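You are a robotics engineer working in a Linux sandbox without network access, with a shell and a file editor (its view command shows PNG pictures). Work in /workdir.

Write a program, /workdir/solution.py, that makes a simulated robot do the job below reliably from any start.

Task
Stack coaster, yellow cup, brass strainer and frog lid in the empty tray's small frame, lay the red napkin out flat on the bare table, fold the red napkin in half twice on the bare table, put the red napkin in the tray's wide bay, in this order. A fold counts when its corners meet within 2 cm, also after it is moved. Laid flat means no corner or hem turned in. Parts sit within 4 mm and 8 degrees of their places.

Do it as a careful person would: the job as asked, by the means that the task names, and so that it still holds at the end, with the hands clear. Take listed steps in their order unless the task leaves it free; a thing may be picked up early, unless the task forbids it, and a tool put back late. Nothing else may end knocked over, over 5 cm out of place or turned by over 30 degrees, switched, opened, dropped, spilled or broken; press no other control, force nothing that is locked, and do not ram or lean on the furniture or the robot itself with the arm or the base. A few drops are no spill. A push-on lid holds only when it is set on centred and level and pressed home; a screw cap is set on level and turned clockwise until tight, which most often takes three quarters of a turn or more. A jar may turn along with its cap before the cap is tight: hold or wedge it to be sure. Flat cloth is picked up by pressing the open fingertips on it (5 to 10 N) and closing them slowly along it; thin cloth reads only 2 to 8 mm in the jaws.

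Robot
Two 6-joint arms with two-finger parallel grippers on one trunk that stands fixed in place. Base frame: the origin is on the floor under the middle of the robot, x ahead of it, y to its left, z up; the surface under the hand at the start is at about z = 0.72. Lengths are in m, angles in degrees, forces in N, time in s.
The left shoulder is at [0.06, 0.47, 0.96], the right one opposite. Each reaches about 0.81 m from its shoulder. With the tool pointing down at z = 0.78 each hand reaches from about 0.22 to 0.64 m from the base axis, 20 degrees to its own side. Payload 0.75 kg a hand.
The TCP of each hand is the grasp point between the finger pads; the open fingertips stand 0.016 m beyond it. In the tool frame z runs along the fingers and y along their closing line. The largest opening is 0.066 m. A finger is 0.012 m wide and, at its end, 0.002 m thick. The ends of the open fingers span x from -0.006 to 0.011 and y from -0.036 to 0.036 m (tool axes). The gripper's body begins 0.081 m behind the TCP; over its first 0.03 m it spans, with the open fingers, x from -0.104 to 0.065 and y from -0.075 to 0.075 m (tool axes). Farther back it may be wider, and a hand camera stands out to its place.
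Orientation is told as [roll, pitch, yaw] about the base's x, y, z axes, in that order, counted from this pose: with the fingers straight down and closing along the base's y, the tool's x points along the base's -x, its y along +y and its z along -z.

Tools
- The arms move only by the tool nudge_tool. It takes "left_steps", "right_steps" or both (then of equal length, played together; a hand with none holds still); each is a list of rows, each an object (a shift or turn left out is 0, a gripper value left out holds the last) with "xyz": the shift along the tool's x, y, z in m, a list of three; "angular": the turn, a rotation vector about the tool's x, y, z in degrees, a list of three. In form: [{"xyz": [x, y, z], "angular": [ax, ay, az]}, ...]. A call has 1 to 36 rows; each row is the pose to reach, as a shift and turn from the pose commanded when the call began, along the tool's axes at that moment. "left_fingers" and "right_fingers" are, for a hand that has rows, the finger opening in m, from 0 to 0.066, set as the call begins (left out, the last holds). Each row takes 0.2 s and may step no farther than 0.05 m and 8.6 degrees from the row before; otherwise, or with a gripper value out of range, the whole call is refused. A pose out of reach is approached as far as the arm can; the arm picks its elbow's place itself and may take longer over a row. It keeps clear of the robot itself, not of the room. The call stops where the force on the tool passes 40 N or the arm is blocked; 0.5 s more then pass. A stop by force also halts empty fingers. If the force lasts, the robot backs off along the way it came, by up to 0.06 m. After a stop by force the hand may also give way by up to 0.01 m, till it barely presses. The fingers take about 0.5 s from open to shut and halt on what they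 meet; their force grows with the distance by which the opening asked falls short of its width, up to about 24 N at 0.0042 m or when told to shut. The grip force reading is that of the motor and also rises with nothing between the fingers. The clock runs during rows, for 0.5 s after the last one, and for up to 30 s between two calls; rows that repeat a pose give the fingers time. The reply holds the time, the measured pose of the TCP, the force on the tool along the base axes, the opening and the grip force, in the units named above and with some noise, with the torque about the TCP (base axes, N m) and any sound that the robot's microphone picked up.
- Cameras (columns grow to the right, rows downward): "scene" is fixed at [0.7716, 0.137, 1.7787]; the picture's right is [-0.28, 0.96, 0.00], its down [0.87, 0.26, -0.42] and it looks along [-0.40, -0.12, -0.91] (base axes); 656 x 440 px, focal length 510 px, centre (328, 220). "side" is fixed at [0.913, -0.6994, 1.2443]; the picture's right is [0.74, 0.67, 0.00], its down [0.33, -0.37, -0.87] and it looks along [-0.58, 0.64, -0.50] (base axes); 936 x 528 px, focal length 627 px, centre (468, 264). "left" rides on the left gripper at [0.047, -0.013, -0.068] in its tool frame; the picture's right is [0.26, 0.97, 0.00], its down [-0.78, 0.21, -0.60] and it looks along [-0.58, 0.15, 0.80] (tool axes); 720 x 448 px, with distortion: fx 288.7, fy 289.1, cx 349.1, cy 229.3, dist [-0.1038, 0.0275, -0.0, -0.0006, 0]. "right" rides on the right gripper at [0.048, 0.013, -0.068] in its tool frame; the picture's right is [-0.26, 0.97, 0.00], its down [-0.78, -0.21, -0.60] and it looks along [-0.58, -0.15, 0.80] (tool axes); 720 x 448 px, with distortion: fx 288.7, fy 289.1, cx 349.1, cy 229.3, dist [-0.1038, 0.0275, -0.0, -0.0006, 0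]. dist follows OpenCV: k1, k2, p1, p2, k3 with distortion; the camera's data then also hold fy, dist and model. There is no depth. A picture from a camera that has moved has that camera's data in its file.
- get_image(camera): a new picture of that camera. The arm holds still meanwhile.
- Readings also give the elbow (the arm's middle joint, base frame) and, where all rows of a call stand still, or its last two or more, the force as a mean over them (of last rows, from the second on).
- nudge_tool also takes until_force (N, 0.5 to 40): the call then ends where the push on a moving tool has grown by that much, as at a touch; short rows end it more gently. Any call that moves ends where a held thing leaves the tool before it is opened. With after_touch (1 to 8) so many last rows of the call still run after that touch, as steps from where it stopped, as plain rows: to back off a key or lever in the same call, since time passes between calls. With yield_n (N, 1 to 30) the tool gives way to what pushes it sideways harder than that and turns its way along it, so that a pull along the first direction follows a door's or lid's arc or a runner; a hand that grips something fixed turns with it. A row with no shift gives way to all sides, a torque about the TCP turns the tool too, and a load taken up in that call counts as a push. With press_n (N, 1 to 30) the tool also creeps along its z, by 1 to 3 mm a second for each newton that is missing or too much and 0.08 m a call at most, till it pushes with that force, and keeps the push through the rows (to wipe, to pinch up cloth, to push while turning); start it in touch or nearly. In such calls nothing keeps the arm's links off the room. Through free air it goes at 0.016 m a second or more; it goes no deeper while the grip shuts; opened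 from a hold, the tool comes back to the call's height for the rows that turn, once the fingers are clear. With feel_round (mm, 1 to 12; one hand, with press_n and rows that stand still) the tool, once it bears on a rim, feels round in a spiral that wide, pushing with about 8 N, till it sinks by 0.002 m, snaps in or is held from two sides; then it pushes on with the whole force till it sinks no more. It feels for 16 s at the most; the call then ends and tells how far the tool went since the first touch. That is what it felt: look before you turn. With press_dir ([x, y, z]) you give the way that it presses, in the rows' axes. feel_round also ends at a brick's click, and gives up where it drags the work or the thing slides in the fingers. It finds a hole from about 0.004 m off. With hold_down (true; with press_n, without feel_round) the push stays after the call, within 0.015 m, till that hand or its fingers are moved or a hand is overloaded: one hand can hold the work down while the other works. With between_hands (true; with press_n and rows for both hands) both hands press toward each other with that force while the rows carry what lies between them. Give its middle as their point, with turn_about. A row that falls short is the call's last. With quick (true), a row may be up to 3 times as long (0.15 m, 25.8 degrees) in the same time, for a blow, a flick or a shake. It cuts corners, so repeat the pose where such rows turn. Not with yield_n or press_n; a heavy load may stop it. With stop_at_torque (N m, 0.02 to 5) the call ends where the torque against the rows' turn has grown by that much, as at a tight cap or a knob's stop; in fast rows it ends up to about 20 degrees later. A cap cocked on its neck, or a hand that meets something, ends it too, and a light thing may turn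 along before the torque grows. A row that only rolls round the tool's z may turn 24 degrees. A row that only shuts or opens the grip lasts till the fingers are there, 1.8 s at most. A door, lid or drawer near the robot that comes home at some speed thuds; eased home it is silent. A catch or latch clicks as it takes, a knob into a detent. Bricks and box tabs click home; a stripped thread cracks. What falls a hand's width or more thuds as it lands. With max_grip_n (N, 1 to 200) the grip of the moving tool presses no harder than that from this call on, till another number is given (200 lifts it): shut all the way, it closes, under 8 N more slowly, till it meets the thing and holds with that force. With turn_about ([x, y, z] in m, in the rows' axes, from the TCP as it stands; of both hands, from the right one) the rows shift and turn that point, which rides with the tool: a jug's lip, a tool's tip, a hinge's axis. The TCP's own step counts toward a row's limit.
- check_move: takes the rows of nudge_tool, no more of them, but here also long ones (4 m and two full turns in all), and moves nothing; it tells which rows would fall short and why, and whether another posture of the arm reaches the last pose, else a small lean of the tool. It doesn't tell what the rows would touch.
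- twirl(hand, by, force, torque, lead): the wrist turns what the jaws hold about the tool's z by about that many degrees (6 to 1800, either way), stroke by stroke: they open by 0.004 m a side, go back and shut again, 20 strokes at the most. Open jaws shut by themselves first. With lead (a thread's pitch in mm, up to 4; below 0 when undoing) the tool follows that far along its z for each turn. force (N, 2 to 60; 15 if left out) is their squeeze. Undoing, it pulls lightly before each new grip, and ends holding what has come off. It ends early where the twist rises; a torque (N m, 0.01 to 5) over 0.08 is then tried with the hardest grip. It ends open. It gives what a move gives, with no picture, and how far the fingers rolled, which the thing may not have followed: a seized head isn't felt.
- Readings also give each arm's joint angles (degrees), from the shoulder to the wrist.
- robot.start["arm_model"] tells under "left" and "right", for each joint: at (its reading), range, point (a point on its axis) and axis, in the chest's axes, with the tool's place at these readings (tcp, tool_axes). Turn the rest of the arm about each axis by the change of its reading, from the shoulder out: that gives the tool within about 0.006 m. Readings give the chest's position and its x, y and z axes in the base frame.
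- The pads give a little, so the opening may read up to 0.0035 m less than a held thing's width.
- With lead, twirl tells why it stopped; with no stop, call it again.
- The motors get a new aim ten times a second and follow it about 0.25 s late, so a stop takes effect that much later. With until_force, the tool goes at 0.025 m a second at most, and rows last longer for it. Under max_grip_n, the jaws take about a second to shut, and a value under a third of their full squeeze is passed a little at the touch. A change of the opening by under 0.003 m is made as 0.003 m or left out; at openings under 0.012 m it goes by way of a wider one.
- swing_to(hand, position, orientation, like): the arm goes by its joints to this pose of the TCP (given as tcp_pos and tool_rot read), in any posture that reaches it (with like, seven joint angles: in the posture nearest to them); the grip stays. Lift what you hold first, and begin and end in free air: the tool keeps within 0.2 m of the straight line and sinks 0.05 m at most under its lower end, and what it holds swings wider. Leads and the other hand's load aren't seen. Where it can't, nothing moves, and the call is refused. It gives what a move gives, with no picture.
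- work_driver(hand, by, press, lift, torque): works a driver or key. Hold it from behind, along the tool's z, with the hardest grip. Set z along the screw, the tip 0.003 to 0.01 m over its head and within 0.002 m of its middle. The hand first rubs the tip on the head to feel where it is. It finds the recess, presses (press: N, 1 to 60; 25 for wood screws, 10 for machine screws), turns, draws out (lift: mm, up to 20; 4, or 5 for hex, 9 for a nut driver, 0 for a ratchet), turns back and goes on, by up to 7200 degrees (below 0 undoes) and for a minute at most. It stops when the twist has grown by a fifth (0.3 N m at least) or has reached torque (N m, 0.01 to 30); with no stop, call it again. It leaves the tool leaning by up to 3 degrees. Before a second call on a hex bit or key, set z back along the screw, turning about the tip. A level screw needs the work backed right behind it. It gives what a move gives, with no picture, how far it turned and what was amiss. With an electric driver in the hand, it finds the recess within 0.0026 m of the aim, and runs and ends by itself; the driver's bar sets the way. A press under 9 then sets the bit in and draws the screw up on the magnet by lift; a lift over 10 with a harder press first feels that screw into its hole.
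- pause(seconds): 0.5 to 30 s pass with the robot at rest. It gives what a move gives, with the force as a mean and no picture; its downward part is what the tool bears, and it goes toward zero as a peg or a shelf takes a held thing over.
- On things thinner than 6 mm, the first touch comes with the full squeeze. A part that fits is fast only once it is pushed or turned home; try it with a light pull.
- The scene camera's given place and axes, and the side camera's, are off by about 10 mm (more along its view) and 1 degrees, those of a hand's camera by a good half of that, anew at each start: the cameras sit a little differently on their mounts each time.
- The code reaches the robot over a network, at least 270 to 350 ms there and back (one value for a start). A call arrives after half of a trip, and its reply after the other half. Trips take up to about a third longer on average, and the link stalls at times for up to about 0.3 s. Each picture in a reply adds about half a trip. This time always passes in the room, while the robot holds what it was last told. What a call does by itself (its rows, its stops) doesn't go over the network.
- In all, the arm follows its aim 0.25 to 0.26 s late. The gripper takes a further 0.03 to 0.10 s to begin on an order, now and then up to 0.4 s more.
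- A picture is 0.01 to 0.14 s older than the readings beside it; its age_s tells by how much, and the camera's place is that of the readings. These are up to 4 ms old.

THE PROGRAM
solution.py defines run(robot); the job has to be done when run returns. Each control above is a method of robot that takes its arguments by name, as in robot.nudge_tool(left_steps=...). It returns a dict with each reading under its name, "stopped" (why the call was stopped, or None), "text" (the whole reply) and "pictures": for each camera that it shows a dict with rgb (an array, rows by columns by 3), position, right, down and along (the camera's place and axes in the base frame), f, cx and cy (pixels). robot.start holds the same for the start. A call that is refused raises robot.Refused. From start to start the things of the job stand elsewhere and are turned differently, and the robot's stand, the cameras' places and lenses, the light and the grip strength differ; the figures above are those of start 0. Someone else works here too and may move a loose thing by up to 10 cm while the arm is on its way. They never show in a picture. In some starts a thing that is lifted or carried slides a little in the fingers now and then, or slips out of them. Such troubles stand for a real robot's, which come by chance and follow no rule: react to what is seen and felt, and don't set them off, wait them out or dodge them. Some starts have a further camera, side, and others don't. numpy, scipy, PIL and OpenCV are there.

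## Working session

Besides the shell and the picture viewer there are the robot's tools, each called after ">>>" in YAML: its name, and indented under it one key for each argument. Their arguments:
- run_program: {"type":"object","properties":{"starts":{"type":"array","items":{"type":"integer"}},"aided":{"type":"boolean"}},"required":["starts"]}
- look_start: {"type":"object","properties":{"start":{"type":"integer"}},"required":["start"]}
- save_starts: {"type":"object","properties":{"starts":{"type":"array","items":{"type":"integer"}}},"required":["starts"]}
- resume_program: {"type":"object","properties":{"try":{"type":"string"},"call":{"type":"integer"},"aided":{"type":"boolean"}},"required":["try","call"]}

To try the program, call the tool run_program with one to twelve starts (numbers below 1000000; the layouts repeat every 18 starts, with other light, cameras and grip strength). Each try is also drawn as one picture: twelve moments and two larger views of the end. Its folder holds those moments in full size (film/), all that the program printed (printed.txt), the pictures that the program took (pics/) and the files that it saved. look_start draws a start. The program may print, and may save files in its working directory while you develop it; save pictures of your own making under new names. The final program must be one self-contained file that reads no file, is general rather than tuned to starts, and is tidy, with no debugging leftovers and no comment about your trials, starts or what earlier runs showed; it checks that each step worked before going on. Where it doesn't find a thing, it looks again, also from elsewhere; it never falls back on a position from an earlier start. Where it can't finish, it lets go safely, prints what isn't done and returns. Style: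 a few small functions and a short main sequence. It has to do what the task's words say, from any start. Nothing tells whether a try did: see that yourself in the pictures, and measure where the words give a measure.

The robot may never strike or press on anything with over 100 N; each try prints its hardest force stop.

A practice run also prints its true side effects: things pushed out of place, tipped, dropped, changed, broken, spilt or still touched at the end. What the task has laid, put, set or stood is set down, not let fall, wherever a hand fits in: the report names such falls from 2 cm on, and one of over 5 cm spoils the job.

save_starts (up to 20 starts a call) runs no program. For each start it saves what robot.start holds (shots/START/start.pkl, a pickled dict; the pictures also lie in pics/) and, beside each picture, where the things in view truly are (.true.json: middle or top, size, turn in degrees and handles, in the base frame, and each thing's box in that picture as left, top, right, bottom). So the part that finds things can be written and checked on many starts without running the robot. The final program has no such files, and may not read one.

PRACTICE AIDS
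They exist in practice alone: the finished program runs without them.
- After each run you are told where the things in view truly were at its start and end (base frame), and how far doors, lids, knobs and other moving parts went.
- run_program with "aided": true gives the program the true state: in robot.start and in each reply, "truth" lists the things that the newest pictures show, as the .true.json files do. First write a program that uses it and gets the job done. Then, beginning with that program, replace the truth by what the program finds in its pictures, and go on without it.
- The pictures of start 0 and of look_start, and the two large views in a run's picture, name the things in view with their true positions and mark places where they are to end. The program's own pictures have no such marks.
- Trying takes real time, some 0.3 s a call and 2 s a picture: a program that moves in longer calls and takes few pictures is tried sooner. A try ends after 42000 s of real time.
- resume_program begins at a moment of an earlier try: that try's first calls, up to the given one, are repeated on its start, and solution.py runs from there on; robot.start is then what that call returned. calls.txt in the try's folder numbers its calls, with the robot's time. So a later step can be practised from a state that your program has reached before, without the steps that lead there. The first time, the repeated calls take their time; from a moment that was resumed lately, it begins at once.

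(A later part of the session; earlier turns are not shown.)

```bash
cd /workdir && ls && wc -l src/* && cat build.sh
```

```text
__pycache__
bak
build.sh
dev
pics
r.sh
res.sh
runs
shots
show.sh
solution.py
src
start0
states
tmp
v2.sh
  100 src/a_base.py
   90 src/b1_room.py
  254 src/b2_robot.py
  270 src/c_vision.py
  156 src/d_survey.py
  206 src/e_stack.py
  115 src/f_cloth.py
   97 src/g_lay.py
  249 src/h_fold.py
 1537 total
#!/bin/sh
# usage: build.sh [dev main]; without argument: the final program
cd /workdir
if [ -n "$1" ]; then cat src/*.py dev/hooks.py "$@" > solution.py; else cat src/*.py > solution.py; fi
python3 -m py_compile solution.py && wc -l solution.py
```

```bash
cd /workdir && cat src/a_base.py src/b1_room.py src/b2_robot.py
```

```text
"""Stacks a guest tea set in its tray, then lays out, folds and stows the napkin.

The scene camera finds things and checks each step; the hand cameras calibrate the arms
and measure close up. A hand's pose is that of the point between its fingertips.
Lengths are in metres and angles in degrees unless a comment says otherwise.
"""
import copy

import cv2
import numpy as np
from scipy import ndimage
from scipy.optimize import least_squares
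from scipy.spatial.transform import Rotation

TABLE = 0.72                 # height of the table top
TIP = 0.016                  # fingertips beyond the TCP
OPEN = 0.066                 # largest finger opening
UP = np.array([0.0, 0.0, 1.0])


class Trouble(Exception):
    """A step that could not be done."""


# ---------------------------------------------------------------- geometry

def turn(vector):
    """Rotation matrix of a rotation vector in radians."""
    return cv2.Rodrigues(np.asarray(vector, float))[0]


def frame(rotation=np.eye(3), position=(0, 0, 0)):
    pose = np.eye(4)
    pose[:3, :3], pose[:3, 3] = rotation, position
    return pose


def level(position, yaw=0.0):
    return frame(turn(UP * np.radians(yaw)), position)


def hand_pose(tip, yaw=0.0, lean=0.0):
    """Fingers down, closing across the heading yaw and leaning toward it."""
    return level(tip, yaw) @ frame(turn([0, -np.radians(lean), 0]) @ np.diag([-1.0, 1, -1]))


def aimed(target, yaw, lean, away):
    """A hand pose at a distance from the target, which then shows clear of the fingers in its camera."""
    return hand_pose(target, yaw, lean) @ frame(position=[0.3 * away - 0.014, 0, -away])


def shifted(pose, by):
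    return frame(position=by) @ pose


def nudged(pose, change):
    """The pose after a shift and a turn (radians) about its own origin."""
    return frame(turn(change[3:]) @ pose[:3, :3], pose[:3, 3] + change[:3])


def apply(pose, points):
    return np.asarray(points) @ pose[:3, :3].T + pose[:3, 3]


def gap(a, b):
    """Shift and rotation vector (radians) from pose a to pose b, in base axes."""
    return b[:3, 3] - a[:3, 3], Rotation.from_matrix(b[:3, :3] @ a[:3, :3].T).as_rotvec()


def between(a, b, share):
    shift, spin = gap(a, b)
    return frame(turn(spin * share) @ a[:3, :3], a[:3, 3] + shift * share)


def norm(v):
    return np.linalg.norm(v, axis=-1)


def dot(a, b):
    return np.sum(a * b, axis=-1)


def unit(v):
    return v / (norm(v)[..., None] + 1e-12)


def heading(v):
    return np.degrees(np.arctan2(v[1], v[0]))


def toward(yaw):
    return np.array([np.cos(np.radians(yaw)), np.sin(np.radians(yaw)), 0.0])


def wrap(angle, period=360):
    return (angle + period / 2) % period - period / 2


def at_height(point, height):
    return np.array([point[0], point[1], TABLE + height])


# ---------------------------------------------------------------- keeping clear

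def hand_balls():
    """Balls that enclose a hand, fingers first: x, y, z and radius in its frame, and the side it opens to."""
    fingers = [(0, side * r / 2, -back, r, side) for back, r in ((.03, .009), (.055, .015), (.08, .021))
               for side in (-1, 1)]
    rail = [(x, y, -.11, .017, 0) for x in (-.015, .015) for y in (-.06, -.03, 0, .03, .06)]
    camera = [(x, y, -.093, .016, 0) for x in (.04, .053) for y in (-.012, .012)]
    rest = [(-.05, 0, -.125, .025, 0), (-.085, 0, -.125, .028, 0), (-.085, 0, -.15, .025, 0),
            (0, 0, -.15, .04, 0), (0, 0, -.19, .04, 0)]
    return np.array(fingers + rail + camera + rest)


class Room:
    """What the arms must keep clear of, and how far poses fail to."""

    BALLS = hand_balls()
    RADII = np.r_[BALLS[:, 3], [.04] * 5]
    MARGIN = 0.007

    def __init__(self):
        self.boxes, self.edge = {}, None
        self.put("platform", [-.04, 0, .81], [.218, .62, .05])

    def put(self, name, middle, half, yaw=0.0):
        self.boxes[name] = (level(middle, yaw), np.array(half))

    def top_near(self, point, radius):
        """The height of the tallest thing on the table within a radius of a point."""
        return max([TABLE] + [pose[2, 3] + half[2] for pose, half in self.boxes.values() if norm(
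            np.maximum(np.abs((point - pose[:3, 3]) @ pose[:3, :2]) - half[:2], 0)) <= radius])

    def bare(self, points, margin):
        """Whether all points lie on the bare table, with a margin to its edge and to the things on it."""
        return all(point[0] > self.edge + margin and self.top_near(point, margin) == TABLE for point in points)

    def arm_strain(self, arm, poses, width):
        """For a stack of poses: the centres of the arm's balls, and by how much each limit is passed."""
        elbow, wrist, angles = arm.posture(poses)
        local = self.BALLS[:, :3] + np.outer(self.BALLS[:, 4], [0, width / 2, 0])
        hand = np.einsum("nij,kj->nki", poses[:, :3, :3], local) + poses[:, None, :3, 3]
        balls = np.hstack([hand, wrist[:, None] + (elbow - wrist)[:, None] * np.linspace(0, 1, 5)[:, None]])
        span = norm(wrist - arm.shoulder)[:, None]
        down, aside = angles[:, 1:2] * np.cos(np.radians(angles[:, :1])), angles[:, 1:2] * np.sin(np.radians(angles[:, :1]))
        over = [span - 0.57, 0.2 - span, (np.abs(angles[:, 1:]) - [118, 162]) / 500, (29 - down - np.hypot(aside, 10)) / 500,
                (TABLE + self.MARGIN + self.RADII - balls[..., 2])[:, 6:]]
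        for pose, half in self.boxes.values():
            beyond = np.abs((balls - pose[:3, 3]) @ pose[:3, :3]) - half
            over.append(self.RADII + self.MARGIN - norm(np.maximum(beyond, 0)) - np.minimum(beyond.max(-1), 0))
        return balls, np.hstack(over)

    def strain(self, poses, widths):
        """By how much each limit is passed, for stacks of poses of one or both arms."""
        parts = [self.arm_strain(arm, poses[arm], widths[arm]) for arm in poses]
        over = [part[1] for part in parts]
        if len(parts) == 2:
            apart = norm(parts[0][0][:, :, None] - parts[1][0][:, None]) - self.RADII - self.RADII[:, None]
            over.append(1.5 * self.MARGIN - apart.min(-1))
        return np.maximum(np.hstack(over), 0)

    def ease(self, goals, widths, give, change=None):
        """Poses near the goals that pass no limit, the change that leads to them and the strain left.

        give tells, for each arm that may yield, how readily it does: the shift, then the turns
        about its heading, its closing line and the vertical.
        """
        scale = np.concatenate([np.r_[[g[0]] * 3, np.radians(g[1:])] for g in give.values()])
        last = np.zeros(len(scale)) if change is None else change
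        change, probes = last, np.vstack([np.zeros(len(scale)), np.eye(len(scale)) * 0.01])

        def varied(changes):
            poses = {arm: np.repeat(goal[None], len(changes), 0) for arm, goal in goals.items()}
            for arm, part in zip(give, np.split(changes * scale, len(give), 1)):
                axes = level([0, 0, 0], heading(goals[arm][:3, 1]) - 90)[:3, :3]
                tilt, spin = (Rotation.from_rotvec(part[:, 3:] * share @ axes.T) for share in ([1, 1, 0], [0, 0, 1]))
                poses[arm][:, :3, :3] = (spin * tilt).as_matrix() @ goals[arm][:3, :3]
                poses[arm][:, :3, 3] += part[:, :3]
            return poses

        for count in range(30):
            over = self.strain(varied(change + probes), widths) / 0.001
            slope = (over[1:] - over[0]) / 0.01
            step = np.linalg.solve(slope @ slope.T + np.eye(len(scale)), -slope @ over[0] - change + 0.5 * last)
            if norm(step) < 0.01:
                break
            change = change + step / max(1, norm(step) / (0.5 * 0.85 ** count))
        poses = varied(change[None])
        return {arm: poses[arm][0] for arm in give}, change, self.strain(poses, widths).max()


# ---------------------------------------------------------------- the robot

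# How readily a hand yields, as Room.ease takes it.
FREE = (0.01, 15, 15, 15)    # empty, in the air
HELD = (0, 15, 20, 15)       # with cloth in its fingers
LEVEL = (0, 0, 15, 4)        # both fingertips at one height


class Arm:
    """Kinematics of one arm, with its lag and the errors that its readings do not show."""

    JOINTS = [0, 1, 3, 4, 5, 6]
    # Spread of the errors: joint zeros (radians), base shift, camera shift and turn.
    SPREAD = np.array([.012, .008, .008, .04, .04, .05] + [.006] * 3 + [.004] * 3 + [.008] * 3)
    # How far friction lets each joint trail its command.
    PLAY = np.radians([.15, .65, .42, .1, .12, .1])

    def __init__(self, side, start):
        model, chest = start["arm_model"][side], np.array(start["chest position"])
        self.side = side
        self.zero = np.radians(model["at"])[self.JOINTS]
        self.limits = np.radians(model["range"])[self.JOINTS]
        self.points = np.array(model["point"])[self.JOINTS] + chest
        self.axes = unit(np.array(model["axis"])[self.JOINTS])
        tool = Rotation.from_matrix(np.array(model["tool_axes"]).T).as_matrix()
        self.tool = frame(tool, model["tcp"] + chest) @ frame(position=UP * TIP)
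        self.shoulder = self.points[1]
        self.error, self.wood = np.zeros(len(self.SPREAD)), None
        self.floor = 0.0             # how high the fingertips seem to be when they touch the table
        self.note(start)
        self.play = np.zeros(6)
        self.take_stock()

    def note(self, reply):
        angles = Rotation.from_euler("xyz", reply[self.side + "_tool_rot"], degrees=True)
        tcp = frame(angles.as_matrix() @ np.diag([-1.0, 1, -1]), reply[self.side + "_tcp_pos"])
        self.read = tcp @ frame(position=UP * TIP)
        self.joints = self.solve(self.read, np.radians(reply[self.side + "_joint angles"])[self.JOINTS])[0]
        self.width = reply[self.side + "_grip_width"]

    def take_stock(self):
        """Counts what the hand has missed so far as done, so that the next move makes up for it."""
        self.sent = self.chain(self.joints + self.play)[0]

    def chain(self, joints):
        """The hand's pose, and a point and the axis of each joint."""
        pose, points, axes = np.eye(4), [], []
        for point, axis, angle in zip(self.points, self.axes, joints - self.zero):
            points.append(apply(pose, point))
            axes.append(pose[:3, :3] @ axis)
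            spin = turn(axis * angle)
            pose = pose @ frame(spin, point - spin @ point)
        return pose @ self.tool, np.array(points), np.array(axes)

    def solve(self, pose, joints):
        """Joint angles near the given ones for a pose, and how far they miss it."""
        for _ in range(25):
            now, points, axes = self.chain(joints)
            miss = np.concatenate(gap(now, pose))
            if norm(miss) < 2e-5:
                break
            slope = np.hstack([np.cross(axes, now[:3, 3] - points), axes]).T
            step = slope.T @ np.linalg.solve(slope @ slope.T + 1e-4 * np.eye(6), miss)
            joints = np.clip(joints + step / max(1, 2 * norm(step)), *self.limits.T)
        return joints, norm(miss)

    def posture(self, poses):
        """For a stack of hand poses: elbows, wrists, and the wrist's swing, bend and roll in degrees."""
        fingers = poses[:, :3, 2]
        wrist = poses[:, :3, 3] - 0.216 * fingers
        span = norm(wrist - self.shoulder)[:, None]
        out = (wrist - self.shoulder) / span
        hinge = unit(np.cross(UP, out))
        along = (span ** 2 + 0.306 ** 2 - 0.3 ** 2) / (2 * span)
        elbow = self.shoulder + out * along + np.cross(out, hinge) * np.sqrt(np.maximum(0.306 ** 2 - along ** 2, 0))
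        fore = unit(wrist - elbow)
        axis = unit(np.cross(fore, fingers))
        swing = np.arctan2(dot(np.cross(hinge, axis), fore), dot(hinge, axis))
        roll = np.arctan2(dot(np.cross(axis, poses[:, :3, 1]), fingers), dot(axis, poses[:, :3, 1]))
        return elbow, wrist, np.degrees([swing, np.arccos(np.clip(dot(fore, fingers), -1, 1)), roll]).T

    def halfway(self, a, b):
        """A pose between two, on the way round that the wrist can roll."""
        outward = np.array([heading(pose[:3, 3] - self.shoulder) for pose in (a, b)])
        first, last = outward + wrap([heading(pose[:3, 1]) - 90 for pose in (a, b)] - outward)
        half = np.r_[0, 0, 0, UP * np.radians(last - first) / 2]
        return between(nudged(a, half), nudged(b, -half), 0.5)

    def true_pose(self, joints, error):
        return shifted(self.chain(joints + error[:6])[0], error[6:9])

    @property
    def pose(self):
        return self.true_pose(self.joints, self.error)

    @property
    def tip(self):
        return self.pose[:3, 3]

    def pressing(self, force):
        """The options that make a call press straight down."""
        return {"press_n": force, "press_dir": (-self.pose[2, :3]).tolist()}

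    def outline(self):
        """Centres and radii of balls that cover the whole arm."""
        elbow, wrist, _ = self.posture(self.pose[None])
        links = np.vstack([np.linspace(wrist[0], elbow[0], 12), np.linspace(elbow[0], self.shoulder, 10)])
        hand = Room.BALLS[:, :3] + np.outer(Room.BALLS[:, 4], [0, self.width / 2, 0])
        tips = [(0, side * self.width / 2, -back) for side in (-1, 1) for back in (.005, .017, .042)]
        return (np.vstack([apply(self.pose, np.vstack([hand, tips])), links]),
                np.r_[Room.BALLS[:, 3], [.005, .007, .012] * 2, [.03] * 12, [.045] * 10])

    def lead(self, poses):
        """Commands that take the hand truly through the poses, each with the joints' share of play."""
        joints, anchor, play, last, out = self.joints, self.joints, self.play, self.sent, []
        for pose in poses:
            joints = self.solve(shifted(pose, -self.error[6:9]), joints + self.error[:6])[0] - self.error[:6]
            moved = np.abs(joints - anchor) > 0.001
            play = np.where(moved, self.PLAY * np.sign(joints - anchor), play)
            anchor = np.where(moved, joints, anchor)
            command = self.chain(anchor + play)[0]
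            shift, spin = gap(last, command)
            last = between(last, command, 1 / max(1, norm(shift) / 0.046, norm(spin) / 0.11))
            out.append((last, play))
        return out

    def row(self, command):
        """The step from the last command to this one, as nudge_tool takes it."""
        step = frame(position=UP * TIP) @ np.linalg.inv(self.sent) @ command @ frame(position=-UP * TIP)
        return {"xyz": step[:3, 3].tolist(),
                "angular": Rotation.from_matrix(step[:3, :3]).as_rotvec(degrees=True).tolist()}


class Rig:
    """Both arms and the cameras."""

    def __init__(self, robot):
        self.robot = robot
        self.left, self.right = Arm("left", robot.start), Arm("right", robot.start)
        self.arms = (self.left, self.right)
        self.room, self.stand = Room(), Stand()

    def look(self, arm=None):
        """A new picture from a hand's camera, or else from the scene camera."""
        mount = arm or self.stand
        picture = self.robot.get_image(camera=mount.side)["pictures"][mount.side]
        return View(picture, mount, [other for other in self.arms if other is not arm])

    def ease(self, stations, give, grip=None, alone=False):
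        """The stations, changed so as to keep clear and in reach, and the worst strain that is left."""
        eased, change, worst = [], None, 0.0
        widths = {arm: arm.width if grip is None or arm not in stations[0] else grip for arm in self.arms}
        for goals in stations:
            others = {} if alone else now(self.arms)
            poses, change, strain = self.room.ease({**others, **goals}, widths, {arm: give for arm in goals}, change)
            eased.append(poses)
            worst = max(worst, strain)
        return eased, worst

    def steer(self, *stations, give=HELD, **options):
        """A move on which the hands turn aside as far as they must, and pass by a station that stops them."""
        way = fill([now(stations[0]), *stations], 0.04, 12)
        way, strain = self.ease(way, give, options.get("grip"))
        if strain > Room.MARGIN:
            raise Trouble("no clear way for the arms")
        for attempt in range(3):
            if self.move(*way, **options):
                return True
            reached = np.argmin([sum(norm(arm.tip - goal[:3, 3]) for arm, goal in goals.items()) for goals in way])
            way = way[reached + 2:] or way[-1:]
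        return False

    def travel(self, goals, over=0.13, give=FREE, speed=0.17, **options):
        """Takes the hands up to a height over the table, across and down to their goals."""
        def raised(pose):
            return shifted(pose, UP * max(0, TABLE + over - pose[2, 3]))

        first, last = ({arm: raised(poses[arm]) for arm in goals} for poses in (now(goals), goals))
        halfway = {arm: arm.halfway(first[arm], last[arm]) for arm in goals}
        return self.steer(first, halfway, last, goals, give=give, speed=speed, **options)

    def move(self, *stations, speed=0.14, grip=None, free=True, **options):
        """Takes the hands through stations, each a pose for every moving arm. True unless stopped.

        What a free move misses, the next one makes up for; not so where a touch may hold it back.
        """
        arms = list(stations[0])
        dense = fill([now(arms), *stations], 0.2 * speed, 5.0)
        plans = {arm: arm.lead([station[arm] for station in dense]) for arm in arms}
        for first in range(0, len(dense), 27):
            part = {arm: plan[first:first + 27] for arm, plan in plans.items()}
            if not self.send({arm: [arm.row(pose) for pose, _ in plan] for arm, plan in part.items()}, grip, options):
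                return False
            for arm, plan in part.items():
                arm.sent, arm.play = plan[-1]
        for arm in arms:
            if free:
                arm.take_stock()
        return True

    def send(self, rows, grip, options):
        call = dict(options)
        for arm in rows:
            call[arm.side + "_steps"] = rows[arm]
            if grip is not None:
                call[arm.side + "_fingers"] = float(grip)
        try:
            reply = self.robot.nudge_tool(**call)
        except self.robot.Refused as refusal:
            raise Trouble(f"a move was refused ({refusal})")
        short = bool(reply["stopped"]) or "out of reach" in reply["text"]
        for arm in self.arms:
            arm.note(reply)
            if arm in rows and (short or "press_n" in options):
                arm.take_stock()
        return not short

    def lower(self, goals, hover=0.005, within=0.0012, point=(0, 0, 0)):
        """Stops over the goals to correct what a point of the hand misses, then goes down. False if held up."""
        def off(arm):
            return norm(apply(arm.pose - goals[arm], point)[:2]) > within

        if not self.move(lifted(goals, hover), speed=0.045):
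            return False
        for _ in range(4):
            if arms := list(filter(off, goals)):
                self.move({arm: shifted(goals[arm], UP * (arm.tip[2] - goals[arm][2, 3] - .0005)) for arm in arms})
        return self.move(goals, speed=0.02, free=False) and all(arm.tip[2] < goals[arm][2, 3] + .004 for arm in goals)

    def stay(self, arms, rows=1, grip=None, **options):
        self.send({arm: [{"xyz": [0, 0, 0]}] * rows for arm in arms}, grip, options)

    def press(self, arm, force, rows, grip=None, **options):
        self.stay([arm], rows, grip, **arm.pressing(force), **options)


def now(arms):
    return {arm: arm.pose for arm in arms}


def lifted(poses, height):
    return {arm: shifted(pose, UP * height) for arm, pose in poses.items()}


def fill(stations, shift, spin):
    """The stations after the first, with more between them so that no step exceeds shift or spin."""
    dense = []
    for last, goals in zip(stations, stations[1:]):
        gaps = [gap(last[arm], goals[arm]) for arm in goals]
        count = max(1, int(np.ceil(max(max(norm(s) / shift, np.degrees(norm(r)) / spin) for s, r in gaps))))
        dense += [{arm: between(last[arm], goals[arm], (k + 1) / count) for arm in goals} for k in range(count)]
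    return dense
```

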